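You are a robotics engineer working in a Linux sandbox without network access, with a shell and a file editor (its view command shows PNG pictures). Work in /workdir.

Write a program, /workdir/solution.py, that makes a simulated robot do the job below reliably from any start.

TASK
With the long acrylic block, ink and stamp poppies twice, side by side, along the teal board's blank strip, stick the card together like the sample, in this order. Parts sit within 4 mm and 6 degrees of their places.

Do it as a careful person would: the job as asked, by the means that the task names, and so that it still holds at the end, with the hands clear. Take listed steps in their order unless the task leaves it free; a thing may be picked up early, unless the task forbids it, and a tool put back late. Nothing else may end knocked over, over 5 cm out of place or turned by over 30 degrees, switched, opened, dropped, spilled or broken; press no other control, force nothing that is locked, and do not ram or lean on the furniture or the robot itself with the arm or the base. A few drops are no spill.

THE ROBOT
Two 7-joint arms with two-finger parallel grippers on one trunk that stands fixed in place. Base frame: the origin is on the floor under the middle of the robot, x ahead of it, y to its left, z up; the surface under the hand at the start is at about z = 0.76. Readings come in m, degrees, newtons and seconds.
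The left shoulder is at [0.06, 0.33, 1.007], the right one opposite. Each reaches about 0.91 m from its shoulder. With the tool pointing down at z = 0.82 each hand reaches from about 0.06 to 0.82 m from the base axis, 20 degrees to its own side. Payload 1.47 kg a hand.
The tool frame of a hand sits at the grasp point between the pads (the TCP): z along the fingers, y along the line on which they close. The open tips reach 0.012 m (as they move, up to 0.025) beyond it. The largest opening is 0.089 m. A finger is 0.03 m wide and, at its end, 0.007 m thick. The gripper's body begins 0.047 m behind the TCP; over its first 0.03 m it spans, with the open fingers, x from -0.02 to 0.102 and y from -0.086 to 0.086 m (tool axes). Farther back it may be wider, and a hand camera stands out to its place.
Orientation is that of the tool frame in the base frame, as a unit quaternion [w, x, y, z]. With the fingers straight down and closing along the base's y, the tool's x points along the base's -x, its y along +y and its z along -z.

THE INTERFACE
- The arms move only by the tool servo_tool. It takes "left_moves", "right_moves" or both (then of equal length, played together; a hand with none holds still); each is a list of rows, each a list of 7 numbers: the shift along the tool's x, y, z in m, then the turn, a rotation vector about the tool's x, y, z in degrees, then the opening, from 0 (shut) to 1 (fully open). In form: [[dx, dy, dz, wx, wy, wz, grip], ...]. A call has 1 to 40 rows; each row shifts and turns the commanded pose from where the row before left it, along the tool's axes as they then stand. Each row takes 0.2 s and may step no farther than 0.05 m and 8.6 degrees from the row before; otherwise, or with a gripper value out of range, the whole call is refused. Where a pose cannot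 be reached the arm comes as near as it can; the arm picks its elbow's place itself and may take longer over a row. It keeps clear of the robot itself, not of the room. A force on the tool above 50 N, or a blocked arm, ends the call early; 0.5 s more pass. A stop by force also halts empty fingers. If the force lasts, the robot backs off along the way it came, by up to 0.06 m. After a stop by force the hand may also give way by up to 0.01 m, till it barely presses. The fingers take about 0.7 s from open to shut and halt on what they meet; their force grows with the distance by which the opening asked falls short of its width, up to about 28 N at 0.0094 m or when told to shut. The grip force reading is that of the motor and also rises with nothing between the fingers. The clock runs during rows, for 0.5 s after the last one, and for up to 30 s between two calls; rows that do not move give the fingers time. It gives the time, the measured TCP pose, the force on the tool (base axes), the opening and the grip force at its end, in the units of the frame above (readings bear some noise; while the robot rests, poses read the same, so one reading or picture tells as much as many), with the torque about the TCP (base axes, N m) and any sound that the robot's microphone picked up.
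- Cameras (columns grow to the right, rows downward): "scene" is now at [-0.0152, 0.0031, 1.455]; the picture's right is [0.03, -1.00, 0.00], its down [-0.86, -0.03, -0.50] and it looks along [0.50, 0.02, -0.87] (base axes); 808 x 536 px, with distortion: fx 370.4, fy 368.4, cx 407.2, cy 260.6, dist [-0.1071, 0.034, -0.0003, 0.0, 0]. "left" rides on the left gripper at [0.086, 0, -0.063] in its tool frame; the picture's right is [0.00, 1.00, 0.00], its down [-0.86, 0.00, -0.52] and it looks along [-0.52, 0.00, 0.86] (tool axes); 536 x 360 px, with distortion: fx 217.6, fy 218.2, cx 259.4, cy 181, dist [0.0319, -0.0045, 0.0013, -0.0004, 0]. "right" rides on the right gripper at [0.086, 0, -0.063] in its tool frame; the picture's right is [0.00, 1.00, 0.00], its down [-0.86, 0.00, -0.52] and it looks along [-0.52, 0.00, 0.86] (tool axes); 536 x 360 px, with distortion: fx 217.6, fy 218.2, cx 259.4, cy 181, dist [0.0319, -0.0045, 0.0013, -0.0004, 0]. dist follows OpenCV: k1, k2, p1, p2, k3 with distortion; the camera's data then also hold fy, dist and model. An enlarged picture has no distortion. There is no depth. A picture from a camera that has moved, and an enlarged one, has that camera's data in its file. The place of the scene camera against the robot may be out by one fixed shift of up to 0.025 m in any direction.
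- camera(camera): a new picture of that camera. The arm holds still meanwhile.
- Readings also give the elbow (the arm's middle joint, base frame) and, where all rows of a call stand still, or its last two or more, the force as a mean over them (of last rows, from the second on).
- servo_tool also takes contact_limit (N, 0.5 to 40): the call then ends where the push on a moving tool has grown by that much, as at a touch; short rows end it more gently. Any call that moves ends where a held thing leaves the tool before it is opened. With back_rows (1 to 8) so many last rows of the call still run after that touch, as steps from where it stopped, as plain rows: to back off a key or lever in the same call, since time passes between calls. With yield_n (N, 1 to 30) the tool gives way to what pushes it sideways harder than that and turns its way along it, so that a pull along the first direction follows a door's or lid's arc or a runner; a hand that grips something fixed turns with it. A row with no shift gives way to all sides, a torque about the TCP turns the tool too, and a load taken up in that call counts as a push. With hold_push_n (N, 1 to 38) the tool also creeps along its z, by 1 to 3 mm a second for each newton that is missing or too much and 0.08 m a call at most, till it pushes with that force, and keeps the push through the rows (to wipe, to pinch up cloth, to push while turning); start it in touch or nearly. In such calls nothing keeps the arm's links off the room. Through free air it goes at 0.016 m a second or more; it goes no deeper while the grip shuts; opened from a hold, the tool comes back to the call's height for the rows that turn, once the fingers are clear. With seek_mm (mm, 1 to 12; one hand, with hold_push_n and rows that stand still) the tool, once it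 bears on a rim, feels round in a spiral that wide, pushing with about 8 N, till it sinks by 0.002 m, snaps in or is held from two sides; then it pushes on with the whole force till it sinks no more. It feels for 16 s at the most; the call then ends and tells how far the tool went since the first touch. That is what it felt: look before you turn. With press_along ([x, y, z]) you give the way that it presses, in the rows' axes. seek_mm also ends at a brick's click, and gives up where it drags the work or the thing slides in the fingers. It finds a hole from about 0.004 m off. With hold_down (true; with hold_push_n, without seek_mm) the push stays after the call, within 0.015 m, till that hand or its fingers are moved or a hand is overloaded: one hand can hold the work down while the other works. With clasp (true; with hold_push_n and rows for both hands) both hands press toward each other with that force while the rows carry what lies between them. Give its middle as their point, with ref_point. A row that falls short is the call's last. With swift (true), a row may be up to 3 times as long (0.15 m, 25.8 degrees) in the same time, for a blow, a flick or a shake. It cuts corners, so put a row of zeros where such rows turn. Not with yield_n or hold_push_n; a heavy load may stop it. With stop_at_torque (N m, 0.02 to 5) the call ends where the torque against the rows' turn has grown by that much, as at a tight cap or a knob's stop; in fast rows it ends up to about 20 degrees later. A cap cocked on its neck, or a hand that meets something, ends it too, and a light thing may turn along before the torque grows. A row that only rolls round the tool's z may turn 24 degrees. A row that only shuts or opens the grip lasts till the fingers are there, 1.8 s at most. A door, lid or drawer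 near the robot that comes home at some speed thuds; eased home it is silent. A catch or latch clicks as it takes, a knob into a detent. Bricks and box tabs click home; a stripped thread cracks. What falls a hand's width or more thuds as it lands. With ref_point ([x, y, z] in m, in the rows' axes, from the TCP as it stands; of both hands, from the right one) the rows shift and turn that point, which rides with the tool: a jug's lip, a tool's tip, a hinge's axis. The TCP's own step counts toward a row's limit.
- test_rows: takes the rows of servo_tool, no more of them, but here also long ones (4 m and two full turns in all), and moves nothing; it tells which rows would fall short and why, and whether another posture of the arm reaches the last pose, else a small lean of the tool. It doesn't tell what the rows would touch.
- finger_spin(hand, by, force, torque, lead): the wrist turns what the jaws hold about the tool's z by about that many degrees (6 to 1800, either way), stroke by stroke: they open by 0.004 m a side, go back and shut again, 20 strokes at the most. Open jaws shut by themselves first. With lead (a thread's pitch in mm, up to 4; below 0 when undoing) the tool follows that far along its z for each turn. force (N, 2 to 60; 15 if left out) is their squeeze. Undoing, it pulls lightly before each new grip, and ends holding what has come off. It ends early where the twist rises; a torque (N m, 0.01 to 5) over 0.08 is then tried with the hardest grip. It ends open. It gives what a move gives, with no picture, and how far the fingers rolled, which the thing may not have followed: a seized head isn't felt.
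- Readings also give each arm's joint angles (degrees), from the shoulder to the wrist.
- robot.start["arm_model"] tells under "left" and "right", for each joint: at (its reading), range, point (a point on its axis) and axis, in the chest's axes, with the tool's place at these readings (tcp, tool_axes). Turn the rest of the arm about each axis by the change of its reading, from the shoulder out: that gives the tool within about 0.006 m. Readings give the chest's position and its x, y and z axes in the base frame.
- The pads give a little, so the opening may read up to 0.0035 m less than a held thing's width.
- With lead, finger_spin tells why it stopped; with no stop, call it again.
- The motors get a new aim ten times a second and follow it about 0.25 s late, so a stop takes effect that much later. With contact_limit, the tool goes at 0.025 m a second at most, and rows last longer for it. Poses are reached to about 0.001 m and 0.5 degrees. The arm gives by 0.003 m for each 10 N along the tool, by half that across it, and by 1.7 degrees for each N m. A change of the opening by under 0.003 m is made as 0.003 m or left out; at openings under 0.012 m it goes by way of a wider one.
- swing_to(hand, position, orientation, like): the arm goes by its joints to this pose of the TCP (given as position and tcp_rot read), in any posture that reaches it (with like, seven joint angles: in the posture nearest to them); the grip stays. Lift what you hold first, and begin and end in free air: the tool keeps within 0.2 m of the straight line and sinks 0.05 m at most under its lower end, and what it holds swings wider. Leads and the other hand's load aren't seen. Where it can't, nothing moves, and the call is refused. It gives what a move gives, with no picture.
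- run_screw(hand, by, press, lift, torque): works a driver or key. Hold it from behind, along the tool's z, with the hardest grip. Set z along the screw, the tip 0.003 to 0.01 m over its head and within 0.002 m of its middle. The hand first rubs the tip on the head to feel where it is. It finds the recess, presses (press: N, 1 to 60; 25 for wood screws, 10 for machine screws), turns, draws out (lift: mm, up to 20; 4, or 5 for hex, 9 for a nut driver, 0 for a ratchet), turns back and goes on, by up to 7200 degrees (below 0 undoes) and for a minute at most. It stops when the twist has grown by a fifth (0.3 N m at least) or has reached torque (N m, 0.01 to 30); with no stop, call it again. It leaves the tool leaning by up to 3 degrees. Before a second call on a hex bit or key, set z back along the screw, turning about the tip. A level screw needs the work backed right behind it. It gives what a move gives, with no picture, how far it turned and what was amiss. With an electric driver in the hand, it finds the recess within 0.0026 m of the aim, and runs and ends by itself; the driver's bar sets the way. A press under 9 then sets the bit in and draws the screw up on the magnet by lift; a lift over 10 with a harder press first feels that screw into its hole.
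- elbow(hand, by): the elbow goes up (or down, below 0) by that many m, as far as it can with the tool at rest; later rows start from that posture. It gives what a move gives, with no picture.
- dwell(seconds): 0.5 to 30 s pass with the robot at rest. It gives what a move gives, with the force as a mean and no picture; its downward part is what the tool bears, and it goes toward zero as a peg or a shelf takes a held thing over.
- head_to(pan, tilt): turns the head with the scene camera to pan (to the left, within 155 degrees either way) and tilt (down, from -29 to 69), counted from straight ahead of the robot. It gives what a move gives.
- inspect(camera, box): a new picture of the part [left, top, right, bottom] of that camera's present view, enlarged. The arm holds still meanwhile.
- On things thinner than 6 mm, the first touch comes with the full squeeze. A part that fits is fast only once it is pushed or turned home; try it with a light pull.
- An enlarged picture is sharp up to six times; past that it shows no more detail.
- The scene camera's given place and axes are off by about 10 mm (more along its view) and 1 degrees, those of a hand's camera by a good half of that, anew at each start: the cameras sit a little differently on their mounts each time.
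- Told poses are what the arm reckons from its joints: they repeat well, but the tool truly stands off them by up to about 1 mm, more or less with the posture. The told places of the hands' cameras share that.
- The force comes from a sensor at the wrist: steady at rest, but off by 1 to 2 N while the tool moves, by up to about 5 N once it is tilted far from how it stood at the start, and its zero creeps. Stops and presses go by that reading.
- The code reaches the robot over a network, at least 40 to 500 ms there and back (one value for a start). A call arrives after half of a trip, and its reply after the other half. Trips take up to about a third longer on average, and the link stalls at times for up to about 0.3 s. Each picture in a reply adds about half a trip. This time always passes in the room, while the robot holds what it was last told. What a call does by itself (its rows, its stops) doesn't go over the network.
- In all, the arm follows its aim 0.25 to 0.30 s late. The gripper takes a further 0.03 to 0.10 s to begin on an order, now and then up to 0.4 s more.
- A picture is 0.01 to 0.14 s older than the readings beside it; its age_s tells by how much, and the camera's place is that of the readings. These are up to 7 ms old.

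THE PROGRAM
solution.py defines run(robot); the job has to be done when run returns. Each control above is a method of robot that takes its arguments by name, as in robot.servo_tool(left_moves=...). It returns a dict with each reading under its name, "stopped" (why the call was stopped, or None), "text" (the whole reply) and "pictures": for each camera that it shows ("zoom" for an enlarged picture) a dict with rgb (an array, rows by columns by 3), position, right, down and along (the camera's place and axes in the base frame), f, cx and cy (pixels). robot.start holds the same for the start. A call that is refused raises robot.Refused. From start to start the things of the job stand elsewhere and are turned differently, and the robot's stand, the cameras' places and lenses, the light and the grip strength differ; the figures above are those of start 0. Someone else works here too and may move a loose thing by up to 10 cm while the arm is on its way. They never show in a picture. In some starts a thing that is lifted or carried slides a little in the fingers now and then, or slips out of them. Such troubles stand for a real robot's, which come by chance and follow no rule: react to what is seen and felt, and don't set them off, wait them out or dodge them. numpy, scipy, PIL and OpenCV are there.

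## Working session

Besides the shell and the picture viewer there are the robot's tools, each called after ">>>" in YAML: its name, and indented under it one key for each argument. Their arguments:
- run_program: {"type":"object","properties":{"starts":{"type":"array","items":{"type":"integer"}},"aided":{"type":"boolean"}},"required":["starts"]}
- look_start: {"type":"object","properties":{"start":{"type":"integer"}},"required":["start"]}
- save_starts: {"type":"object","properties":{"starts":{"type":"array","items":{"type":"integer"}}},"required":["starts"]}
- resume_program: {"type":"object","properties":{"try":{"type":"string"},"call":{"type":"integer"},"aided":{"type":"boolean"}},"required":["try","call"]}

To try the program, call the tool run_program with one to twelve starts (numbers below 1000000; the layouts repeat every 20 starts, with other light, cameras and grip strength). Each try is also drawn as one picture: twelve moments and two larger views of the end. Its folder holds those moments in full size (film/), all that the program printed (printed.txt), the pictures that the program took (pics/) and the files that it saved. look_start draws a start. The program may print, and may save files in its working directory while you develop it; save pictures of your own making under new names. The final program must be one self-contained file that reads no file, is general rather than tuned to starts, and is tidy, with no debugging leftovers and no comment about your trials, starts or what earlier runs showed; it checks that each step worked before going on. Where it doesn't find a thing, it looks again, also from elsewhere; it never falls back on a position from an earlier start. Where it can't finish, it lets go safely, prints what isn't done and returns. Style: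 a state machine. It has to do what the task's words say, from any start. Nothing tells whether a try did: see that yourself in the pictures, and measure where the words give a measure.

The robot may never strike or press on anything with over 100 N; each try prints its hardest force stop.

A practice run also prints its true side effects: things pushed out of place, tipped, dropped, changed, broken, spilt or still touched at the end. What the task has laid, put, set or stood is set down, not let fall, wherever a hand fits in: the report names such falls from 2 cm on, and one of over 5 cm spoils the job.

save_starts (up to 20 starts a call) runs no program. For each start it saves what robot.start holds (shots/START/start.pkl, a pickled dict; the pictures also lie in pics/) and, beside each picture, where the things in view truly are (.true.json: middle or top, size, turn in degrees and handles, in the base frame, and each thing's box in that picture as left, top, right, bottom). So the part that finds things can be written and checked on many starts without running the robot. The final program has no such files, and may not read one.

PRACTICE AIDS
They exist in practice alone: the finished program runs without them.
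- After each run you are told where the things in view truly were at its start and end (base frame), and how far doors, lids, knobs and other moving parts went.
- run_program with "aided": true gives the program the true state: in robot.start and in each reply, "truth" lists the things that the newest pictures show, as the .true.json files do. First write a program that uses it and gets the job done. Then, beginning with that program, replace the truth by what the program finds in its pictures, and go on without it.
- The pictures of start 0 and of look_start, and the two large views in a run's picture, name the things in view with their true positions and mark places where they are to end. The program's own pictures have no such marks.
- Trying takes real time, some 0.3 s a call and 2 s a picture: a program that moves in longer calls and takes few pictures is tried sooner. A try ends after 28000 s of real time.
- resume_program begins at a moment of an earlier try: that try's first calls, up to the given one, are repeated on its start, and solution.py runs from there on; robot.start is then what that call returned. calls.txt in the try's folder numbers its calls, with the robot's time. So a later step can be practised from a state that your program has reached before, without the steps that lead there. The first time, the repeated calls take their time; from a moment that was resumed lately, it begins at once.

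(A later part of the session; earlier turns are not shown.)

```bash
cd /workdir; cat dev/parts/p3_things.py dev/parts/p4_hand.py
```

```text
# ---------------------------------------------------------------- the things of the job

CARD_OUTLINE = rectangle(108, 139.7)
BOARD_OUTLINE = rectangle(210, 510, (40, 0))         # in the card's frame, like the easel
EASEL_OUTLINE = rectangle(72, 152, (109, 0))
BLOCK_OUTLINE = rectangle(59, 148)
STRIP_OUTLINE = rectangle(57, 140)
BORDER_OUTLINE = rectangle(10, 140)
BANNER_OUTLINE = np.array([(-10, -32), (0, -27), (10, -32), (10, 32), (0, 27), (-10, 32)]) * MM
POPPY_OUTLINE = np.vstack([circle(6.6, rot2(turn) @ (6.7, 0), turn + np.linspace(-72, 72, 9))
                           for turn in range(0, 360, 72)])
CENTRE_OUTLINE = circle(6)
LABEL_OUTLINE = np.array([(-25, -35), (-16.5, -37.2), (1.5, -38), (17.7, -27.4), (24.7, -9.2),
                          (24.5, 11.3), (18, 26), (2.5, 38), (-25, 35.3)]) * MM
FELT_OUTLINE = rectangle(47, 75)

# The stamp's picture is a line of grass under flowers, given as (a, b, radius).
# The upper flowers are drawn differently on the stamp's label.
GRASS_OUTLINE = rectangle(2, 67, (-22.3, 0))
LOW_FLOWERS = [(-12.1, 24, 3.8), (-11.8, 7.5, 3.8), (-11.8, -6.7, 3.8), (-12, -23.5, 3.8), (-0.4, 30.3, 5.3),
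               (-2.8, 15.1, 5), (1.9, 0.2, 6), (-2.7, -14.4, 5), (-0.2, -29.6, 5.3)]
PRINT_FLOWERS = LOW_FLOWERS + [(11, 21.3, 5.8), (16.6, 7.7, 6.2), (16.6, -6.7, 6.2), (11, -20.7, 6.2)]
LABEL_FLOWERS = LOW_FLOWERS + [(11.5, 14.3, 6.5), (16.5, -4, 5.5), (15.7, -17.7, 5), (10.8, -26.7, 4.5)]
PRINT_PLACES = [spot(0, 33.5), spot(0, -33.5)]       # in the strip's frame


def draw_poppies(pattern, flowers, paper, ink):
    for a, b, radius in flowers:
        for size, value in ((radius + 0.3, ink), (radius - 0.3, paper), (0.4 * radius, ink)):
            pattern.paint(circle(size, (a, b)), value)
    pattern.paint(GRASS_OUTLINE, (paper + ink) / 2)
    return pattern


def label_pattern():
    pattern = Pattern(brightness, LABEL_OUTLINE, 3 * MM, 0.3 * MM, blur=1 * MM, least=0.45)
    pattern.weights, pattern.values = np.maximum(pattern.weights, pattern.inside), 0.3 + 0.7 * pattern.inside
    return draw_poppies(pattern, LABEL_FLOWERS, 1.0, -1.0)


def print_pattern():
    pattern = Pattern(inked, rectangle(48, 66), 3 * MM, 0.3 * MM, blur=0.8 * MM, least=0.4)
    pattern.weights, pattern.values = pattern.inside, np.zeros_like(pattern.values)
    return draw_poppies(pattern, PRINT_FLOWERS, 0.0, 1.0)


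def photo_pattern(view, outline, pose, z):
    """The ink marks within an outline, just as they look in this view."""
    pattern = Pattern(inked, 0.95 * outline, 4 * MM, blur=0.7 * MM, least=0.7)
    pattern.values, clear = view.plan(inked, pose, z, pattern.half, pattern.cell)
    pattern.weights = pattern.inside * clear
    return pattern


@dataclass(eq=False)
class Thing:
    """Something flat that a hand has to find."""
    name: str
    hand: 'Hand'
    pattern: Pattern
    outline: np.ndarray
    symmetry: int                # it looks the same again after this turn; 0 if it is round
    pose: Pose                   # where it was last seen or is expected
    base: float                  # the height that it rests at
    face: float = PAPER          # how far above its base the pattern lies
    place: Pose = None           # where the sample has it, in the card's frame
    beneath: 'Thing' = None      # the part that it goes on, if not on the card itself
    press_spots: tuple = (0,)    # in mm along b
    slack: int = 0               # how far from its middle it may be gripped, in mm along b
    stand: Pose = None           # where it lay ready, in the card's frame
    held: Pose = None            # while in the fingers: its pose in the hand's frame ...
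    hang: float = 0.0            # ... and how far its base hangs under the TCP
    pressed: bool = False
    picks: int = 0
    failed_grips: list = field(default_factory=list)

    @property
    def width(self):
        return np.ptp(self.outline[:, 0])

    @property
    def depth(self):
        """How far it or the fingertips that hold it reach under the TCP."""
        return max(self.hang, tip_reach(self.width))

    @property
    def place_z(self):
        return CARD_Z + (PAPER if self.beneath else 0)

    def find_in(self, view, near, base, reach, turn):
        """Its pose in a view, if it lies within reach and turn of near, and the quality of the match."""
        pose, quality = match(view, self.pattern, near, base + self.face, reach, min(turn, self.symmetry / 2))
        if quality < self.pattern.least:
            return None, quality
        return pose.turned_towards(near.yaw, self.symmetry or 360), quality

    def grips(self):
        """Poses of the hand, in this thing's frame, from which the fingers close across its width."""
        yaw = 90 * self.hand.sign
        if self.symmetry >= 180:
            return [spot(0, b, yaw) for b in range(-self.slack, self.slack + 1, 5)]
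        middle = Pose(((self.outline[:, 0].max() + self.outline[:, 0].min()) / 2, 0), yaw)
        return [Pose(yaw=turn) * middle for turn in range(0, 150, self.symmetry or 45)]


def card_parts(card, left, right):
    """The parts in the order of assembly: where they lie ready, and where the sample has them."""
    def part(name, hand, colour, outline, symmetry, stand, place, **details):
        return Thing(name, hand, Pattern(colour, outline, 3 * MM), outline, symmetry, card * stand, STAND_Z,
                     place=place, stand=stand, **details)

    border = dict(press_spots=(35, -35), slack=60)
    poppies = [part('orange poppy', left, orange, POPPY_OUTLINE, 72, spot(48, 126), spot(-40, -52)),
               part('red poppy', left, red, POPPY_OUTLINE, 72, spot(48, 198), spot(-40, -21))]
    return [
        part('strip', right, white, STRIP_OUTLINE, 180, spot(-8, -172), spot(13.5, 0),
             press_spots=(35, -35), slack=40),
        part('lower border', right, red, BORDER_OUTLINE, 180, spot(70, -172), spot(-20.5, 0), **border),
        part('upper border', right, red, BORDER_OUTLINE, 180, spot(112, -172), spot(47.5, 0), **border),
        *poppies,
        part('banner', left, green, BANNER_OUTLINE, 180, spot(108, 160), spot(-40, 32), slack=25),
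        *(part(f"{poppy.name}'s centre", left, black, CENTRE_OUTLINE, 0, spot(-64, 0) * poppy.stand, poppy.place,
               beneath=poppy) for poppy in poppies),
    ]


# ---------------------------------------------------------------- the hands

OPEN = 0.0888
GOOD_POSTURE = [25, -45, -50, 125, -35, 90, -110]
CAMERA_OUTLINE = rectangle(40, 50, (-82, 0))         # in the hand's frame


class Setback(Exception):
    """A step did not work out; the job recovers and tries it again."""


def tip_reach(opening):
    """How far the fingertips stand beyond the TCP: they swing on links 55 mm long."""
    return 0.055 * np.sqrt(1 - (0.6448 - (OPEN - opening) / 0.11) ** 2) - 0.029


def downward(yaw):
    return Rotation.from_euler('yz', (180, yaw), degrees=True)


class Hand:
    """An arm with its fingers pointing down. In the hand's flat frame they close along
    the second axis, and the camera rides on the negative side of the first."""

    def __init__(self, robot, side):
        self.robot, self.side = robot, side
        self.sign = 1 if side == 'left' else -1
        self.reading = robot.start
        self.fix, self.level = np.zeros(6), 0.0      # corrections of its camera and its heights
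        self.card = None                             # the card's pose as this hand sees it
        self.tare = np.zeros(3)
        self.opening, self.yaw = float(self.read('finger_gap')), 0.0
        self.follow()

    def read(self, name):
        return np.array(self.reading[f'{self.side}_{name}'], float)

    @property
    def position(self):
        return self.read('position') - (0, 0, self.level)

    @property
    def rotation(self):
        return Rotation.from_quat(np.roll(self.read('tcp_rot'), -1))

    @property
    def pose(self):
        x, y, _ = self.rotation.apply((-1, 0, 0))
        return Pose(self.position[:2], np.degrees(np.arctan2(y, x))).turned_towards(self.yaw, 360)

    @property
    def holding(self):
        return self.read('grasp_force') > 3 and self.read('finger_gap') > max(self.opening, 4 * MM)

    def follow(self):
        """Take the measured pose as the commanded one, as the robot does after a stop."""
        self.aim, self.axes, self.yaw = self.position, self.rotation, self.pose.yaw

    def row_to(self, aim, axes):
        back = self.axes.inv()
        row = [*back.apply(aim - self.aim), *(back * axes).as_rotvec(degrees=True), min(self.opening / OPEN, 1.0)]
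        self.aim, self.axes = aim, axes
        return [float(value) for value in row]

    def send(self, rows, **options):
        """Play rows; True if they ended at a touch that was asked for."""
        self.reading = self.robot.servo_tool(**{f'{self.side}_moves': rows}, **options)
        stopped = self.reading['stopped']
        if not stopped and np.linalg.norm(self.position - self.aim) < 0.015:
            return False
        self.follow()
        if stopped and 'contact_limit' in options and 'left the tool' not in stopped:
            return True
        raise Setback(stopped or f'the {self.side} arm fell short')

    def move(self, *waypoints, step=0.03):
        """Go in straight lines through (pose, height) waypoints."""
        path = [np.r_[self.aim, self.yaw]]
        for pose, z in waypoints:
            goal = np.r_[pose.xy, z, pose.yaw]
            change = goal - path[-1]
            count = np.ceil(max(np.linalg.norm(change[:3]) / step, abs(change[3]) / 7, 1))
            path += list(np.linspace(path[-1], goal, int(count) + 1)[1:])
        for first in range(1, len(path), 24):
            stretch = path[first:first + 24]
            self.yaw = stretch[-1][3]
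            self.send([self.row_to(point[:3], downward(point[3])) for point in stretch])

    def shift(self, by, **options):
        """Move without turning."""
        count = int(max(1, np.ceil(np.linalg.norm(by) / 0.03)))
        return self.send([self.row_to(self.aim + np.asarray(by) / count, self.axes) for _ in range(count)], **options)

    def rise_to(self, z):
        if self.aim[2] < z - MM:
            self.shift((0, 0, z - self.aim[2]))

    def set_opening(self, opening):
        self.opening = min(opening, OPEN)
        self.shift((0, 0, 0))

    def fly(self, pose, z, opening=None):
        """Go to a pose over the top of everything, unless it is close by."""
        cruise = max(z, self.aim[2], 0 if self.pose.close_to(pose, 0.02, 20) else TRAVEL_Z)
        self.rise_to(cruise)
        self.opening = self.opening if opening is None else min(opening, OPEN)
        self.move((pose, cruise), (pose, z), step=0.04)

    def settle(self, pose, z):
        """Go to a pose and make up for what the joints lag behind."""
        for _ in range(4):
            self.move((pose, z))
            lag, twist = self.position - self.aim, (self.rotation * self.axes.inv()).as_rotvec()
            if np.abs(lag).max() < 0.4 * MM and np.degrees(np.abs(twist).max()) < 0.3:
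                return
            self.aim, self.axes = self.aim + 0.7 * lag, Rotation.from_rotvec(0.7 * twist) * self.axes

    def touch(self, lowest):
        """Sink gently to the height lowest; True if the hand met something on the way."""
        self.tare = self.read('force')
        for _ in range(3):
            if not self.shift((0, 0, lowest - self.aim[2]), contact_limit=2.0):
                return False
            if self.read('force')[2] - self.tare[2] > 0.25:
                break
        return True

    def press(self, force, seconds, rocking=False):
        """From a touch, push down without dragging what lies beneath, then ease off the same way."""
        start = self.aim
        for _ in range(10):
            felt = self.read('force') - self.tare
            if felt[2] > 0.92 * force:
                break
            self.shift(MM * np.r_[0.12 * felt[:2], -0.3 * min(force - felt[2], 5)])
        else:
            raise Setback('nothing bore the push')
        if rocking:
            self.rock()
        self.reading = self.robot.dwell(seconds=seconds)
        self.send([self.row_to(self.aim + (start - self.aim) / left, self.axes) for left in (3, 2, 1)])

    def rock(self):
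        """Roll the shut fingertips onto their front edge and onto their back edge, and stand them up again."""
        aim, axes, rows = self.aim, self.axes, []
        for side in (1, -1):
            edge = (-side * 6 * MM, 0, tip_reach(0))
            for lean in (5, 10, 15, 20, 20, 20, 15, 10, 5, 0):
                leaning = axes * Rotation.from_euler('y', side * lean, degrees=True)
                rows.append(self.row_to(aim + axes.apply(edge) - leaning.apply(edge), leaning))
        self.send(rows)

    def park(self):
        """Lift the hand and swing it aside, into a posture that suits the whole job."""
        self.rise_to(1.08)
        position, yaw = np.array([0.35, 0.5 * self.sign, 1.08]), 90.0 * self.sign
        self.reading = self.robot.swing_to(hand=self.side, position=position.tolist(), like=GOOD_POSTURE,
                                           orientation=np.roll(downward(yaw).as_quat(), 1).tolist())
        self.yaw = yaw
        self.follow()

    def look(self):
        """A view from this hand's camera, without its fingers."""
        picture = self.robot.camera(camera=self.side)['pictures'][self.side]
        view = View({**picture, 'position': np.subtract(picture['position'], (0, 0, self.level))}, self.fix)
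        gap = self.read('finger_gap')
        tip = tip_reach(gap)
        finger = np.array([(x, y, z) for half, thick, z in ((0.014, 0.009, tip), (0.018, 0.016, tip - 0.03),
                                                            (0.02, 0.03, -0.06))
                           for x in (-half, half) for y in (gap / 2, gap / 2 + thick)])
        for side in (1, -1):
            view.hide(self.position + self.rotation.apply(finger * (1, side, 1)))
        return view
```

```bash
cd /workdir; sed -n 1,330p dev/parts/p5_job.py
```

```text
# ---------------------------------------------------------------- the job

INK_FORCE, STAMP_FORCE, STICK_FORCE = 14.0, 20.0, 9.0
BLOCK_CARRY_Z = 0.80     # heights of a carried thing's base: low, in case it slips out
PART_CARRY_Z = 0.7875
LANE = 18 * MM           # parts travel along this line of the card, clear of easel and stands
GAP = 1.3 * MM           # left between neighbours, so that none comes to lie on another's edge
SUPPORTS = (TABLE_Z, BOARD_Z, CARD_Z, CARD_Z + PAPER, STAND_Z, STAND_Z + PAPER)
MOST_PICKS, MOST_PRESSES, MOST_SETBACKS, MOST_STAMPINGS = 8, 6, 8, 4


class State(Enum):
    SURVEY = auto()          # arms aside; find board, ink pad and block
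    CALIBRATE = auto()       # each hand measures its camera and its height on the card
    FIND = auto()            # look at the thing in turn and decide what it needs
    PICK = auto()
    INK = auto()
    STAMP = auto()
    CHECK_PRINT = auto()
    PUT_BACK = auto()        # the block
    LAY = auto()             # a part
    PRESS = auto()
    NEXT = auto()
    RECOVER = auto()
    FINISH = auto()
    DONE = auto()


class Job:
    """Each state is the method of its name and returns the next state; a Setback leads to RECOVER."""

    def __init__(self, robot):
        self.robot = robot
        self.left, self.right = Hand(robot, 'left'), Hand(robot, 'right')
        self.card_pattern = Pattern(pale, CARD_OUTLINE, 8 * MM, 0.5 * MM, least=0.45)
        self.print_pattern = print_pattern()
        self.block = self.pad = self.strip = self.block_home = None
        self.parts, self.to_do = [], []
        self.calibrated = False
        self.block_step = State.INK                  # what comes next with the block in hand
        self.prints = self.stampings = self.setbacks = 0
        self.flaws = []

    def run(self):
        state = State.SURVEY
        while state is not State.DONE:
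            try:
                state = getattr(self, state.name.lower())()
            except (Setback, self.robot.Refused) as trouble:
                print(f'{state.name.lower()}: {trouble}')
                self.setbacks += 1
                if state is State.FINISH:
                    break
                state = State.RECOVER if self.setbacks <= MOST_SETBACKS else State.FINISH
        self.report()

    @property
    def thing(self):
        return self.to_do[0]

    # ------------------------------------------------------------ states

    def survey(self):
        for hand in (self.left, self.right):
            hand.park()
        card = self.find_board()
        self.left.card = self.right.card = card
        self.parts = card_parts(card, self.left, self.right)
        self.strip = self.parts[0]
        beside_board = card * spot(150, -370)
        self.block = Thing('acrylic block', self.right, label_pattern(), BLOCK_OUTLINE, 360, beside_board,
                           TABLE_Z, LABEL_Z - TABLE_Z)
        self.pad = Thing('ink pad', self.right, Pattern(navy, FELT_OUTLINE, 5 * MM), FELT_OUTLINE, 180,
                         beside_board, TABLE_Z, 0.0125)
        self.to_do = [self.block] + self.parts
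        for thing in (self.block, self.pad):
            self.search_with_head(thing)
        return State.CALIBRATE

    def calibrate(self):
        rough = self.right.card
        self.calibrate_hand(self.left)
        self.left.park()
        self.right.card = self.left.card
        self.calibrate_hand(self.right)
        for part in self.parts:
            part.pose = part.hand.card * part.stand
        for thing in (self.block, self.pad):
            thing.pose = self.right.card * rough.inverse() * thing.pose
        self.locate(self.pad)
        self.calibrated = True
        return State.FIND

    def find(self):
        thing = self.thing
        view = self.locate(thing)
        if thing is self.block:
            self.block_home = self.block_home or thing.pose
            at_home = thing.pose.close_to(self.block_home, 0.035, 15) and thing.base == TABLE_Z
            return State.NEXT if self.prints == len(PRINT_PLACES) and at_home else State.PICK
        if thing is self.strip and thing.pattern.colour is white:
            self.judge_prints(view)
            thing.pattern = photo_pattern(view, thing.outline, thing.pose, thing.base + thing.face)
        if thing.picks and self.card_has_moved(thing.hand, view):
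            return State.FIND
        if thing.pressed:
            if not self.in_place(thing, 4 * MM, 6):
                self.flaws.append(f'the {thing.name} is stuck off its place')
            return State.NEXT
        if self.in_place(thing, 2.5 * MM, 3.5):
            return State.PRESS
        hemmed_in = self.best_grip(thing)[1] < 0
        if (hemmed_in or thing.picks >= 4) and self.in_place(thing, 3.6 * MM, 5.5):
            return State.PRESS
        return State.PICK

    def pick(self):
        thing, hand = self.thing, self.thing.hand
        if thing.picks >= MOST_PICKS:
            return State.FINISH
        thing.picks += 1
        pose = self.best_grip(thing)[0]
        thing.failed_grips.append(pose)
        level = thing.base + tip_reach(thing.width)
        swing = tip_reach(thing.width) - tip_reach(hand.opening)     # the tips sink as they close
        if thing is self.block:
            start, lowest, highest = 24 * MM, 4 * MM, 6 * MM
        elif thing.base == STAND_Z and thing.pose.close_to(hand.card * thing.stand, 5 * MM, 8):
            start, lowest, highest = 5 * MM, -0.7 * MM, 1.5 * MM
        else:                    # it may lie aslant: feel for the ground beside it
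            start, lowest, highest = 8 * MM, -6 * MM - swing, 1.5 * MM
        hand.fly(pose, level + start + 0.015, self.opening_for(thing))
        hand.settle(pose, level + start)
        if hand.touch(level + lowest):
            if hand.position[2] + swing > level + highest:
                raise Setback(f'the fingers landed on something at the {thing.name}')
            hand.shift((0, 0, swing + 0.2 * MM))
        hand.set_opening(0 if thing is self.block else thing.width - 4 * MM)
        if not hand.holding:
            raise Setback(f'the fingers missed the {thing.name}')
        thing.failed_grips.clear()
        thing.held, thing.hang = hand.pose.inverse() * thing.pose, hand.position[2] - thing.base
        if self.block_step is State.STAMP:
            self.block_step = State.INK
        hand.rise_to(self.carry_height(thing))
        self.watch(thing)
        return self.use_for(thing)

    def ink(self):
        self.locate(self.pad)
        felt = self.pad.pose.turned_towards(self.right.card.yaw, 180)
        for a in (2.5, -2.5):    # the felt is hardly larger than the stamp
            self.set_stamp_on(felt * spot(a, 0), FELT_Z)
            self.right.press(INK_FORCE, 0.5)
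        self.block_step = State.STAMP
        return self.use_for(self.block)

    def stamp(self):
        self.locate(self.strip)
        self.set_stamp_on(self.strip.pose * PRINT_PLACES[self.prints], self.strip.base + PAPER)
        self.block_step = State.CHECK_PRINT
        self.stampings += 1
        self.right.press(STAMP_FORCE, 1.5)
        return self.block_step

    def check_print(self):
        self.go_beside(self.pad)
        view = self.head_view(self.strip.pose, 0.12)
        strip, _ = self.strip.find_in(view, self.strip.pose, self.strip.base, 0.05, 10)
        if strip is None:
            raise Setback('the strip is out of sight')
        place = strip * PRINT_PLACES[self.prints]
        if match(view, self.print_pattern, place, self.strip.base + PAPER, 12 * MM, 8)[1] >= self.print_pattern.least:
            self.prints += 1
        elif self.stampings >= MOST_STAMPINGS:
            return State.FINISH
        self.block_step = State.INK if self.prints < len(PRINT_PLACES) else State.PUT_BACK
        return self.use_for(self.block)

    def put_back(self):
        hand, block = self.right, self.block
        for a, b in ((0, 0), (30, 0), (-30, 0), (0, 30), (0, -30)):
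            self.bring(block, self.block_home * spot(a, b), TABLE_Z + 0.02)
            if hand.touch(TABLE_Z + block.hang - 5 * MM) and hand.position[2] - block.hang < TABLE_Z + 4 * MM:
                self.release(block, TABLE_Z)
                return State.FIND
        raise Setback('there is no room for the block')

    def lay(self):
        part, hand = self.thing, self.thing.hand
        aim = self.aim_for(part)
        self.bring(part, aim, part.place_z + 7 * MM)
        if self.finger_room(part, hand.pose, self.stuck_outlines(hand)) < 2 * MM:
            hand.touch(CARD_Z + PAPER + 0.5 * MM + part.depth)       # the tips stay off the stuck parts
        elif not hand.touch(part.place_z + part.depth - 3 * MM):
            raise Setback(f'the {part.name} met nothing at its place')
        self.release(part, part.place_z)
        return State.FIND

    def press(self):
        """Press a part on. Where it sticks to the fingertips, rocking them peels them off."""
        part, hand = self.thing, self.thing.hand
        z = part.base + (5 * MM if part.symmetry == 0 else PAPER) + tip_reach(0)
        hand.set_opening(0)
        for b in part.press_spots:
            hand.settle(Pose(part.pose.at((0, b * MM)), hand.card.yaw + 90 * hand.sign), z + 6 * MM)
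            for attempt in range(MOST_PRESSES):
                if not hand.touch(z - 3 * MM):
                    raise Setback(f'the {part.name} was not felt')
                hand.press(STICK_FORCE, 1.0, rocking=attempt > 0)
                part.pressed = True
                if self.lift_off(hand):
                    break
            else:
                raise Setback(f'the {part.name} clings to the fingers')
        return State.FIND

    def next(self):
        hand = self.to_do.pop(0).hand
        self.setbacks = 0
        if not self.to_do:
            return State.FINISH
        if self.thing.hand is not hand:
            hand.park()
        return State.FIND

    def recover(self):
        if not self.calibrated:
            return State.SURVEY
        thing, hand = self.thing, self.thing.hand
        if thing.held is not None:
            if hand.holding:
                hand.rise_to(self.carry_height(thing))
                return self.use_for(thing)
            thing.pose, thing.held = hand.pose * thing.held, None
        elif hand.holding:
            hand.set_opening(self.opening_for(thing))
        hand.rise_to(self.look_height(thing))
        self.search(thing)
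        return State.FIND

    def finish(self):
        if self.to_do and self.thing.held is not None and self.thing.hand.holding:
            thing = self.thing
            if thing is self.block:
                thing.hand.move((self.hand_pose(thing, self.block_home), self.carry_height(thing)))
            thing.hand.touch(TABLE_Z + thing.depth - 3 * MM)
            self.release(thing, thing.hand.position[2] - thing.hang)
        for hand in (self.left, self.right):
            hand.park()
        return State.DONE

    def report(self):
        undone = [f'print {number} is missing' for number in range(self.prints + 1, len(PRINT_PLACES) + 1)]
        if self.block in self.to_do and self.block.picks:
            undone.append('the block may not be back in its place')
        undone += [f'the {part.name} is not stuck on' for part in self.parts if not part.pressed]
        undone += self.flaws
        print('Not done: ' + '; '.join(undone) + '.' if undone else 'The card is stamped and stuck together.')

    # ------------------------------------------------------------ finding things

    def find_board(self):
        """The card's rough pose, from the teal board in the head's picture."""
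        pattern = Pattern(teal, BOARD_OUTLINE, 24 * MM, 3 * MM, least=0.5)
        for pan, tilt in ((None, None), (0, 60), (20, 50), (-20, 50)):
            if pan is not None:
                self.robot.head_to(pan=pan, tilt=tilt)
            view = View(self.robot.camera(camera='scene')['pictures']['scene'])
            card, quality = match(view, pattern, Pose((0.45, 0)), BOARD_Z, 0.35, 30)
            if quality >= pattern.least:
                return card
        raise Setback('the teal board is not in sight')

    def calibrate_hand(self, hand):
        """Feel the card's height, then fit the camera's mount to views of the card from three sides."""
        hand.fly(hand.card * spot(0, 0, 90 * hand.sign), 1.0, OPEN)
        card, quality = match(hand.look(), self.card_pattern, hand.card, CARD_Z, 0.08, 10)
        if quality < self.card_pattern.least:
            raise Setback('the card is not in sight')
        z = CARD_Z + tip_reach(0)
        hand.fly(card * spot(-10, 0, 90 * hand.sign), z + 0.025, 0)
        if not hand.touch(z - 0.02):
            raise Setback('the card was not felt')
        hand.level += hand.position[2] - z
        hand.follow()
        hand.rise_to(z + 0.02)
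        sightings = []
        for turn, z in ((90, 0.85), (90, 0.935), (170, 0.935), (10, 0.935)):
            hand.fly(card * spot(-10, 0, turn * hand.sign), z, OPEN)
            view = View(hand.look().picture)
            pose, quality = match(view, self.card_pattern, card, CARD_Z, 0.05, 10)
            if quality >= self.card_pattern.least:
                sightings.append((view, pose))
        fix, card, agreement = fit_camera(sightings) if len(sightings) >= 3 else (None, None, 0)
        if agreement < 0.6:
            raise Setback('the views of the card do not agree')
        hand.fix, hand.card = fix, card

    def card_has_moved(self, hand, view):
        """Check the card's pose in a view. If it has moved, find it and move the parts along."""
        old = hand.card
        card, quality = match(view, self.card_pattern, old, CARD_Z, 10 * MM, 4)
        if quality >= self.card_pattern.least and card.close_to(old, 3 * MM, 2):
            return False
        card = old
        for reach, turn in ((0.12, 30), (0.02, 5)):
            hand.fly(card * spot(-10, 0, 90 * hand.sign), TRAVEL_Z)
            card, quality = match(hand.look(), self.card_pattern, card, CARD_Z, reach, turn)
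        if quality < self.card_pattern.least:
            raise Setback('the card is not in sight')
        if card.close_to(old, 1.5 * MM, 1):
            return False
        for moved in (self.left, self.right):
            moved.card = card * old.inverse() * moved.card
        for part in self.parts:
            if part is not self.thing:
                part.pose = card * old.inverse() * part.pose
        return True

    def head_view(self, pose, half):
        """An enlarged picture from the head of the square around a pose."""
        whole = View(self.robot.camera(camera='scene')['pictures']['scene'])
        corners = whole.project(lift(pose.xy + rectangle(2, 2) / MM * half, BOARD_Z))
        size = np.array(whole.clear.shape[::-1])
        low = np.clip(corners.min(axis=0), 0, size - 40)
        box = [int(value) for value in (*low, *np.clip(corners.max(axis=0), low + 40, size))]
        return View(self.robot.inspect(camera='scene', box=box)['pictures']['zoom'])

    def look_for(self, thing):
```

```bash
cd /workdir; sed -n 331,700p dev/parts/p5_job.py; cat dev/wrap.py
```

```text
        """A view from the thing's hand, without what could be mistaken for the thing or hides it."""
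        hand = thing.hand
        view = self.hide_lookalikes(hand.look(), thing)
        if thing is not self.block and self.block.held is not None:
            base = hand.position[2] - self.block.hang
            view.hide(prism((hand.pose * self.block.held).at(1.05 * BLOCK_OUTLINE), base, base + 0.02))
        return view

    def hide_lookalikes(self, view, thing):
        if thing.place is not None:
            for part in self.parts:
                if part is not thing and part.pattern.colour is thing.pattern.colour:
                    outline = self.seen_by(thing.hand, part).at(part.outline)
                    view.hide(prism(outline, part.base, part.base + part.face))
        return view

    def locate(self, thing):
        """Bring a thing's pose up to date from close by; returns the view that shows it."""
        for _ in range(4):
            if self.block.held is not None:
                self.go_beside(thing)
            else:
                thing.hand.fly(self.best_grip(thing)[0], self.look_height(thing), self.opening_for(thing))
            view = self.look_for(thing)
            pose, _ = thing.find_in(view, thing.pose, thing.base, 0.03, 12)
            if pose is None:
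                self.search(thing)
                continue
            as_expected = pose.close_to(thing.pose, 6 * MM, 8)
            thing.pose = pose
            if as_expected:
                return view
            self.measure_base(thing)
        raise Setback(f'the {thing.name} is not seen clearly')

    def search(self, thing):
        """Look for a thing from above, from several sides, and at last with the head."""
        hand, last = thing.hand, thing.pose
        yaw = hand.yaw if self.block.held is not None else hand.card.yaw + 90 * hand.sign
        supports = (TABLE_Z,) if thing is self.pad else (TABLE_Z, CARD_Z, STAND_Z)
        for a, back in ((0, 0.03), (0.04, 0.11), (0.04, -0.06)):
            hand.fly(Pose(last.xy + (a, 0), yaw) * Pose((-back, 0)), TRAVEL_Z)
            if self.spot_in(self.look_for(thing), thing, last, 0.13, supports):
                break
        else:
            hand.park()
            self.search_with_head(thing)
        self.measure_base(thing)

    def search_with_head(self, thing):
        for x, y in ((0, 0), (0.2, 0), (0, -0.25), (0, 0.25), (0.2, -0.25), (0.2, 0.25)):
            middle = Pose(thing.pose.xy + (x, y), thing.pose.yaw)
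            view = self.hide_lookalikes(self.head_view(middle, 0.2), thing)
            if self.spot_in(view, thing, middle, 0.2, (thing.base,)):
                return
        raise Setback(f'the {thing.name} is nowhere in sight')

    def spot_in(self, view, thing, middle, reach, supports):
        """Search a wide area of a view, at any turn; True if the thing is there."""
        view.hide(prism(thing.hand.card.at(EASEL_OUTLINE), BOARD_Z, EASEL_Z))
        finds = [(*thing.find_in(view, middle, base, reach, 180), base) for base in supports]
        pose, _, base = max(finds, key=lambda find: find[1])
        if pose is not None:
            thing.pose, thing.base = pose, base
        return pose is not None

    def measure_base(self, thing):
        """Find what a thing lies on: at its true height, views from two sides agree on its place."""
        if thing is self.pad:
            return
        hand, views = thing.hand, []
        for side in (1, -1):
            if self.block.held is not None:
                self.go_beside(thing, 20 * MM * (side - 1))
            else:
                grip = self.best_grip(thing)[0]
                hand.fly(grip * spot(-20, 0) if side < 0 else grip * spot(20, 0), thing.base + 0.12)
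            views.append(self.look_for(thing))
        finds = []
        for base in SUPPORTS:
            (first, quality), (second, other) = (thing.find_in(view, thing.pose, base, 0.03, 12) for view in views)
            if first and second:
                finds.append((first.distance(second) / MM - 5 * (quality + other), base, second))
        if finds:
            _, thing.base, thing.pose = min(finds, key=lambda find: find[0])

    def watch(self, thing):
        """Check that a carried thing is still in the fingers, and see how it sits there now."""
        hand = thing.hand
        if not hand.holding:
            raise Setback(f'the {thing.name} slipped out')
        view, near, base = self.look_for(thing), hand.pose * thing.held, hand.position[2] - thing.hang
        pose, quality = thing.find_in(view, near, base, 0.016, 12)
        sunk = 0
        if thing is self.block:      # the label's size in the picture tells how far it has slid out
            for trial in np.arange(1.5, 13, 1.5) * MM:
                other, other_quality = thing.find_in(view, near, base - trial, 0.016, 12)
                if other_quality > quality + 0.005:
                    pose, quality, sunk = other, other_quality, trial
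                elif pose is not None:
                    break
        if pose is not None:
            thing.held, thing.hang = hand.pose.inverse() * pose, thing.hang + sunk

    def judge_prints(self, view):
        for number, place in enumerate(PRINT_PLACES, 1):
            place = self.strip.pose * place
            found, _ = match(view, self.print_pattern, place, self.strip.base + PAPER, 12 * MM, 8)
            if not found.close_to(place, 4 * MM, 6):
                self.flaws.append(f'print {number} is off its place')

    # ------------------------------------------------------------ planning

    def use_for(self, thing):
        """The state that goes on with a thing in the hand."""
        if thing is not self.block:
            return State.LAY
        barely_held = thing.hang - tip_reach(thing.width) > 12 * MM
        return State.PUT_BACK if barely_held else self.block_step

    def seen_by(self, hand, part):
        return hand.card * part.hand.card.inverse() * part.pose

    def in_place(self, part, distance, degrees):
        place = part.hand.card * part.place
        return part.pose.close_to(place, distance, degrees if part.symmetry else 180, part.symmetry or 360)

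    def opening_for(self, thing):
        return OPEN if thing is self.block else thing.width + 12 * MM

    def look_height(self, thing):
        return max(thing.base, BOARD_Z) + 0.058

    def carry_height(self, thing):
        return thing.depth + max(BLOCK_CARRY_Z if thing is self.block else PART_CARRY_Z, thing.base + 8 * MM)

    def stuck_outlines(self, hand):
        return [self.seen_by(hand, part).at(part.outline) for part in self.parts if part.pressed]

    def finger_room(self, thing, pose, outlines):
        """How far the fingertips beside a thing stay from these outlines, with the hand at this pose."""
        across = thing.width / 2 / MM + 8
        return min(clearance(pose.at(rectangle(22, 10, (0, side * across))), outlines) for side in (1, -1))

    def best_grip(self, thing):
        """The hand's pose for taking a thing, and the room that its fingers have there."""
        hand = thing.hand
        others = [part for part in self.parts if part is not thing]
        in_the_way = [self.seen_by(hand, part).at(part.outline) for part in others
                      if part.base + part.face > thing.base + MM]
        if thing.base < STAND_Z or thing.failed_grips:
            in_the_way += [(hand.card * part.stand).at((0.75, 0.9) * part.outline) for part in self.parts]
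        choices = []
        for grip in thing.grips():
            pose = thing.pose * grip
            if not 35 <= hand.sign * pose.turned_towards(162 * hand.sign, 360).yaw <= 290:
                pose = pose * Pose(yaw=180)
            pose = pose.turned_towards(162 * hand.sign, 360)
            room = self.finger_room(thing, pose, in_the_way)
            from_easel = clearance(pose.at(CAMERA_OUTLINE), [hand.card.at(EASEL_OUTLINE)])
            failures = sum(pose.close_to(failed, 12 * MM, 15) for failed in thing.failed_grips)
            merit = (min(room, MM) + 3 * min(from_easel, 6 * MM) - 2 * MM * failures
                     - 0.02 * np.linalg.norm(grip.xy) - 0.002 * MM * abs(pose.yaw - 90 * hand.sign))
            choices.append((merit, pose, room))
        return max(choices, key=lambda choice: choice[0])[1:]

    def aim_for(self, part):
        """The part's place, eased away from the neighbours that are stuck already."""
        hand = part.hand
        place = hand.card * part.place
        if part.beneath:
            return Pose((place.xy + part.beneath.pose.xy) / 2, place.yaw)
        neighbours = self.stuck_outlines(hand)
        poses = [place * spot(a, 0) for a in sorted(np.arange(-2, 2.1, 0.25), key=abs)]
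        return max(poses, key=lambda pose: min(clearance(pose.at(part.outline), neighbours), GAP))

    def hand_pose(self, thing, pose):
        """Where the hand has to be for the thing in it to have this pose."""
        return (pose * thing.held.inverse()).turned_towards(162 * thing.hand.sign, 360)

    # ------------------------------------------------------------ handling

    def go_beside(self, thing, farther=0.0):
        """With the block in hand, go where the camera sees past it to a thing."""
        hand = self.right
        over = self.hand_pose(self.block, Pose(thing.pose.xy, hand.card.yaw))
        aside = (0.09 if thing is self.pad else 0.07) + farther
        hand.rise_to(self.carry_height(self.block))
        hand.move((Pose(over.at((5 * MM, 0)) + rot2(hand.card.yaw) @ (aside, 0), over.yaw),
                   self.carry_height(self.block)))

    def bring(self, thing, pose, base):
        """Carry a thing low over a pose, and lower it to base until it is seen to hang just there."""
        hand, z = thing.hand, self.carry_height(thing)
        hand.rise_to(z)
        goal = self.hand_pose(thing, pose)
        here, there = hand.card.inverse() * hand.pose, hand.card.inverse() * goal
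        if thing is not self.block and abs(here.xy[1] - there.xy[1]) > 0.03:
            hand.move(*((hand.card * Pose((LANE, end.xy[1]), end.yaw), z) for end in (here, there)))
        hand.move((goal, z))
        self.watch(thing)
        for _ in range(3):
            hang = thing.hang
            hand.settle(self.hand_pose(thing, pose), base + thing.depth)
            self.watch(thing)
            if thing.hang == hang and (hand.pose * thing.held).close_to(pose, 1 * MM, 1.5):
                break

    def set_stamp_on(self, pose, level):
        """Lower the stamp straight down until it touches what lies at this pose and level."""
        self.bring(self.block, pose, level + 6 * MM)
        if not self.right.touch(level + self.block.hang - 4 * MM):
            raise Setback('the stamp met nothing')

    def lift_off(self, hand):
        """Raise the fingertips a little from a part; True if the marks around them stay down."""
        level, corner = hand.position[2] - tip_reach(0), CARD_OUTLINE.max(axis=0)
        around = np.clip(hand.card.local(hand.pose.xy) + rectangle(70, 70), -corner, corner)
        photo = photo_pattern(hand.look(), around, hand.card, level)
        hand.shift((0, 0, 7 * MM))
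        view = hand.look()
        resting, *lifted = (match(view, photo, hand.card, level + rise * MM, 0.7 * MM, 0)[1] for rise in (0, 3, 4.5, 6))
        return resting > max(lifted)

    def release(self, thing, base):
        hand = thing.hand
        thing.pose, thing.base, thing.held = hand.pose * thing.held, base, None
        hand.set_opening(OPEN if thing is self.block else thing.width + 5 * MM)
        hand.rise_to(self.look_height(thing))


def run(robot):
    Job(robot).run()


# ======== development wrapper
import time as _time, pickle as _pickle
_log = open('log.txt', 'w')
def _L(*a):
    print(*a, file=_log); _log.flush()
Pose.__repr__ = lambda s: f'({s.xy[0]*1000:.1f},{s.xy[1]*1000:.1f},{s.yaw:.1f})'
class _Spy:
    def __init__(s, robot):
        s._r = robot; s.start = robot.start; s.Refused = robot.Refused; s.n = 0; s.pics = 0; s.T = {}; s.clock = 0; s.note(robot.start)
    def note(s, r):
        seen = {}
        for t in r.get('truth', []) or []:
            if t['name'] == 'cream card base': s.card = t
            seen.setdefault(t['name'], []).append((*[round(v * 1000) for v in t['centre']], round(t.get('yaw') or 0), round(t.get('tilt') or 0)))
        for k, vs in seen.items():
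            old = s.T.setdefault(k, [])
            for v in vs:
                if not any(np.abs(np.subtract(v, o)).max() < (1 if 'acrylic' not in k and 'pad' not in k else 3) for o in old[-6:]):
                    if any(w in k for w in ('acrylic','blank strip','border','banner','poppy c','paper poppy','easel','teal','cream')) or k=='black ink pad': _L(f'      true {k}: {v}')
                    old.append(v)
    def __getattr__(s, name):
        def call(**kw):
            r = getattr(s._r, name)(**kw); s.n += 1
            s.clock = r.get('clock', s.clock)
            if name in ('camera', 'inspect'): s.pics += 1; _L(f'   pic {s.pics} call {s.n}')
            if r.get('stopped') and 'changed by' not in r['stopped']: _L('   STOP', s.n, r['stopped'])
            for l in r['text'].split('\n'):
                if 'sound' in l or 'heard' in l or 'microphone' in l: _L('   SOUND', l[:150])
            s.note(r); return r
        return call
def _trace(cls, name, before=None, after=None):
    f = getattr(cls, name)
    def g(self, *a, **k):
        if before: before(self, *a, **k)
        try: r = f(self, *a, **k)
        except Setback as e:
            if before: _L('   SETBACK', name, e)
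            raise
        if after: after(self, r, *a, **k)
        return r
    setattr(cls, name, g)
for _s in State:
    if _s is not State.DONE:
        _trace(Job, _s.name.lower(), lambda j, _n=_s.name: _L(f'{_n} {j.to_do[0].name if j.to_do else ""} call {j.robot.n} t {j.robot.clock} cpu {_time.process_time():.0f}'))
_r1 = lambda v: np.round(v, 1).tolist()
_trace(Thing, 'find_in', None, lambda t, r, view, near, base, reach, turn: _L(f'   see {t.name} {r[0]} q {r[1]:.2f} near {near} base {base*1000:.1f}' + (f' card {t.hand.card.inverse()*r[0]}' if r[0] else '')))
_trace(Hand, 'settle', None, lambda h, r, pose, z: _L(f'   settle off {_r1((h.position-lift(pose.xy,z))*1000)} yaw {h.pose.yaw-pose.yaw:.1f} n {h.robot.n} j7 {h.read("joint angles")[6]}'))
_trace(Hand, 'touch', None, lambda h, r, low: _L(f'   touch {r} at {_r1(h.position*1000)} tip {(h.position[2]-tip_reach(h.read("finger_gap")))*1000:.1f} low {low*1000:.1f} F {_r1(h.read("force")-h.tare)}'))
_trace(Hand, 'set_opening', None, lambda h, r, o: _L(f'   open {o*1000:.1f} gap {h.read("finger_gap")*1000:.1f} gf {h.read("grasp_force")} at {_r1(h.position*1000)} F {h.read("force").tolist()}'))
_trace(Job, 'calibrate_hand', None, lambda j, r, h: _L(f'   cal {h.side} {h.card} level {h.level*1000:.1f} fix {_r1(h.fix*1000)}'))
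_trace(Job, 'watch', None, lambda j, r, t: _L(f'   held {t.held} hang {t.hang*1000:.1f} gap {t.hand.read("finger_gap")*1000:.1f} gf {t.hand.read("grasp_force")}'))
_trace(Job, 'aim_for', None, lambda j, r, t: _L(f'   aim {t.hand.card.inverse()*r}'))
_press = Hand.press
def _p(h, force, seconds, rocking=False):
    send, p0, out = h.send, h.position, []
    def s2(rows, **k):
        r = send(rows, **k); out.append(f'{_r1((h.position-p0)*1000)}{_r1(h.read("force")-h.tare)}'); return r
    h.send = s2
    try: _press(h, force, seconds, rocking)
    finally: del h.send; _L('   press', len(out), ' '.join(out[-2:]).replace(', ', ','))
Hand.press = _p
_match = match
def match(view, pattern, near, z, reach, turn):
    r = _match(view, pattern, near, z, reach, turn)
    if pattern.colour in (pale, teal) or pattern.least == 0.4: _L(f'   match {pattern.colour.__name__} {r[0]} rel {near.inverse()*r[0]} q {r[1]:.2f}')
    if turn == 0 and reach < MM: _L(f'   lift {z*1000:.1f} q {r[1]:.2f}')
    return r
_trace(Job, 'lift_off', None, lambda j, r, h: r or _L('   CLING'))
def _final(job, robot):
    if 'truth' not in robot.start: return
    r = job.robot.camera(camera='scene'); c = job.robot.card; card = Pose(c['centre'][:2], c['yaw'] + 90); out = []
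    goals = {'blank strip': [(13.5, 0)], 'red dotted border': [(47.5, 0), (-20.5, 0)], 'green banner': [(-40, 32)], 'red paper poppy': [(-40, -21)],
             'orange paper poppy': [(-40, -52)], 'black poppy centre': [(-40, -21), (-40, -52)]}
    for t in r['truth']:
        if t['name'] in goals:
            p = card.local(t['centre'][:2]) * 1000; g = min(goals[t['name']], key=lambda g: np.linalg.norm(p - g))
            out.append(f"{t['name'].split()[0][:3]}{t['name'].split()[-1][:3]} {p[0]-g[0]:.0f},{p[1]-g[1]:.0f},{t['yaw']-c['yaw']:.0f},z{t['centre'][2]*1000-772:.0f}")
    _L('FINAL card', c['centre'], c['yaw'], '|', ' | '.join(out))
def run(robot):
    job = Job(_Spy(robot))
    try: job.run()
    finally:
        try: _final(job, robot)
        except Exception as e: _L('no final', repr(e))
        _L('END', job.robot.n, job.robot.pics, job.robot.clock)
        _pickle.dump({h.side: (h.fix, h.level, h.card and (h.card.xy, h.card.yaw)) for h in (job.left, job.right)}, open('cal.pkl', 'wb'))
```

```bash
cd /workdir; grep -n "STOP" runs/029_start12/log.txt | head; awk '/STOP/{f=1} f' runs/029_start12/log.txt | cut -c1-170 | head -90
```

```text
571:   STOP 431 stopped in row 7 (left hand): the held thing left the tool; the commanded pose is now the measured one
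   STOP 431 stopped in row 7 (left hand): the held thing left the tool; the commanded pose is now the measured one
      true red paper poppy: (311, 209, 772, -44, 0)
   SETBACK lay stopped in row 7 (left hand): the held thing left the tool; the commanded pose is now the measured one
RECOVER red poppy call 431 t 635.3 cpu 39
   pic 88 call 435
   see red poppy (311.9,218.4,-26.2) q 0.96 near (313.1,142.3,0.6) base 760.0 card (16.6,158.3,-26.4)
   see red poppy (311.8,208.2,-25.4) q 0.94 near (313.1,142.3,0.6) base 772.6 card (16.5,148.1,-25.5)
   see red poppy (311.7,203.4,-25.4) q 0.90 near (313.1,142.3,0.6) base 778.8 card (16.4,143.3,-25.5)
   pic 89 call 437
   pic 90 call 440
   see red poppy (313.9,212.4,-25.4) q 0.95 near (311.9,218.4,-26.2) base 760.0 card (18.6,152.3,-25.5)
   see red poppy (315.1,214.9,-26.2) q 0.96 near (311.9,218.4,-26.2) base 760.0 card (19.8,154.8,-26.4)
   see red poppy (311.8,209.4,-26.1) q 0.97 near (311.9,218.4,-26.2) base 771.0 card (16.5,149.3,-26.2)
   see red poppy (311.9,209.5,-26.1) q 0.97 near (311.9,218.4,-26.2) base 771.0 card (16.5,149.4,-26.2)
   see red poppy (311.5,208.8,-25.5) q 0.96 near (311.9,218.4,-26.2) base 772.6 card (16.2,148.7,-25.7)
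   see red poppy (311.4,208.7,-26.1) q 0.96 near (311.9,218.4,-26.2) base 772.6 card (16.1,148.6,-26.2)
   see red poppy (311.1,208.2,-25.2) q 0.94 near (311.9,218.4,-26.2) base 775.0 card (15.8,148.1,-25.4)
   see red poppy (310.9,207.5,-25.5) q 0.93 near (311.9,218.4,-26.2) base 775.0 card (15.6,147.4,-25.7)
   see red poppy (310.5,207.1,-25.2) q 0.90 near (311.9,218.4,-26.2) base 778.8 card (15.1,147.0,-25.4)
   see red poppy (309.6,205.6,-25.2) q 0.89 near (311.9,218.4,-26.2) base 778.8 card (14.3,145.5,-25.4)
   see red poppy (310.2,206.4,-25.5) q 0.86 near (311.9,218.4,-26.2) base 781.2 card (14.9,146.3,-25.7)
   see red poppy (309.2,204.4,-25.2) q 0.86 near (311.9,218.4,-26.2) base 781.2 card (13.9,144.3,-25.4)
FIND red poppy call 440 t 646.5 cpu 41
   pic 91 call 442
   see red poppy (311.6,209.6,-26.1) q 0.98 near (311.9,209.5,-26.1) base 771.0 card (16.3,149.5,-26.2)
   match pale (305.7,61.1,0.3) rel (10.0,1.1,0.2) q 0.37
   pic 92 call 445
   match pale (296.3,60.7,0.1) rel (0.6,0.6,0.0) q 0.93
   pic 93 call 447
   match pale (296.3,60.7,0.5) rel (0.0,0.0,0.3) q 0.93
PICK red poppy call 447 t 656.5 cpu 41
   settle off [-0.0, 0.2, -0.4] yaw 0.1 n 452 j7 -88.0
   touch True at [312.4, 209.4, 796.4] tip 771.2 low 790.1 F [-0.1, 0.3, 0.5]
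      true red paper poppy: (312, 209, 772, -44, 0)
   open 21.3 gap 21.1 gf 0.0 at [313.4, 209.1, 799.0] F [0.5, -0.5, 3.6]
   SETBACK pick the fingers missed the red poppy
RECOVER red poppy call 455 t 669.6 cpu 41
   pic 94 call 459
   see red poppy (312.5,214.8,-26.1) q 0.97 near (311.6,209.6,-26.1) base 760.0 card (17.2,154.7,-26.2)
   see red poppy (312.5,208.5,-25.2) q 0.96 near (311.6,209.6,-26.1) base 772.6 card (17.2,148.4,-25.4)
   see red poppy (312.5,205.2,-25.8) q 0.92 near (311.6,209.6,-26.1) base 778.8 card (17.2,145.1,-26.0)
   pic 95 call 461
   pic 96 call 464
   see red poppy (308.9,207.3,-26.5) q 0.95 near (312.5,214.8,-26.1) base 760.0 card (13.5,147.2,-26.6)
   see red poppy (306.5,205.8,-26.9) q 0.96 near (312.5,214.8,-26.1) base 760.0 card (11.1,145.7,-27.0)
   see red poppy (312.8,209.7,-26.8) q 0.97 near (312.5,214.8,-26.1) base 771.0 card (17.4,149.7,-26.9)
   see red poppy (312.7,209.5,-26.8) q 0.97 near (312.5,214.8,-26.1) base 771.0 card (17.3,149.4,-26.9)
   see red poppy (313.3,210.1,-26.9) q 0.96 near (312.5,214.8,-26.1) base 772.6 card (18.0,150.0,-27.0)
   see red poppy (313.6,209.9,-27.0) q 0.96 near (312.5,214.8,-26.1) base 772.6 card (18.2,149.9,-27.2)
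   see red poppy (314.1,210.7,-26.5) q 0.94 near (312.5,214.8,-26.1) base 775.0 card (18.8,150.6,-26.6)
   see red poppy (314.9,210.7,-26.5) q 0.94 near (312.5,214.8,-26.1) base 775.0 card (19.6,150.6,-26.6)
   see red poppy (315.5,211.4,-27.2) q 0.90 near (312.5,214.8,-26.1) base 778.8 card (20.1,151.3,-27.3)
   see red poppy (317.1,211.8,-26.8) q 0.89 near (312.5,214.8,-26.1) base 778.8 card (21.8,151.7,-26.9)
   see red poppy (316.3,212.0,-27.0) q 0.86 near (312.5,214.8,-26.1) base 781.2 card (21.0,151.9,-27.2)
   see red poppy (318.4,212.7,-27.0) q 0.86 near (312.5,214.8,-26.1) base 781.2 card (23.1,152.6,-27.2)
FIND red poppy call 464 t 684.1 cpu 43
   pic 97 call 467
   see red poppy (312.8,209.7,-26.8) q 0.98 near (312.7,209.5,-26.8) base 771.0 card (17.4,149.7,-26.9)
   match pale (296.9,56.3,-0.1) rel (1.2,-3.8,-0.2) q 0.80
   pic 98 call 470
   match pale (296.6,60.7,0.1) rel (1.0,0.6,0.0) q 0.92
   pic 99 call 472
   match pale (296.1,60.7,0.5) rel (-0.5,-0.0,0.3) q 0.93
PICK red poppy call 472 t 698.1 cpu 43
   settle off [0.5, -0.0, -0.8] yaw 0.4 n 477 j7 38.7
   touch True at [312.7, 209.7, 796.4] tip 771.2 low 790.1 F [-0.5, -0.5, 1.7]
   open 21.3 gap 21.6 gf 0.9 at [313.0, 209.5, 799.2] F [-0.7, 1.2, 5.2]
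   SETBACK pick the fingers missed the red poppy
RECOVER red poppy call 480 t 713.5 cpu 43
   pic 100 call 484
   see red poppy (312.7,214.6,-26.6) q 0.97 near (312.8,209.7,-26.8) base 760.0 card (17.4,154.5,-26.7)
   see red poppy (312.4,208.3,-26.3) q 0.96 near (312.8,209.7,-26.8) base 772.6 card (17.1,148.2,-26.5)
   see red poppy (312.6,205.2,-26.6) q 0.92 near (312.8,209.7,-26.8) base 778.8 card (17.3,145.1,-26.7)
   pic 101 call 486
   pic 102 call 489
   see red poppy (314.6,212.9,-25.9) q 0.95 near (312.7,214.6,-26.6) base 760.0 card (19.3,152.8,-26.0)
   see red poppy (315.5,214.9,-27.4) q 0.95 near (312.7,214.6,-26.6) base 760.0 card (20.2,154.8,-27.6)
   see red poppy (312.5,209.4,-25.9) q 0.97 near (312.7,214.6,-26.6) base 771.0 card (17.2,149.3,-26.0)
   see red poppy (312.2,209.2,-27.1) q 0.97 near (312.7,214.6,-26.6) base 771.0 card (16.9,149.1,-27.3)
   see red poppy (312.3,208.9,-25.9) q 0.96 near (312.7,214.6,-26.6) base 772.6 card (17.0,148.9,-26.0)
   see red poppy (311.7,208.3,-26.7) q 0.96 near (312.7,214.6,-26.6) base 772.6 card (16.4,148.2,-26.9)
   see red poppy (311.9,208.1,-25.9) q 0.94 near (312.7,214.6,-26.6) base 775.0 card (16.5,148.0,-26.0)
   see red poppy (311.1,206.9,-25.9) q 0.94 near (312.7,214.6,-26.6) base 775.0 card (15.8,146.8,-26.0)
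   see red poppy (311.1,206.9,-25.9) q 0.89 near (312.7,214.6,-26.6) base 778.8 card (15.8,146.8,-26.0)
   see red poppy (309.9,205.2,-27.1) q 0.90 near (312.7,214.6,-26.6) base 778.8 card (14.6,145.1,-27.3)
   see red poppy (310.7,206.4,-26.3) q 0.86 near (312.7,214.6,-26.6) base 781.2 card (15.3,146.3,-26.5)
   see red poppy (309.3,203.9,-27.1) q 0.87 near (312.7,214.6,-26.6) base 781.2 card (14.0,143.8,-27.3)
FIND red poppy call 489 t 728.3 cpu 45
   pic 103 call 491
   see red poppy (312.3,209.4,-26.3) q 0.97 near (312.2,209.2,-27.1) base 771.0 card (17.0,149.3,-26.4)
```

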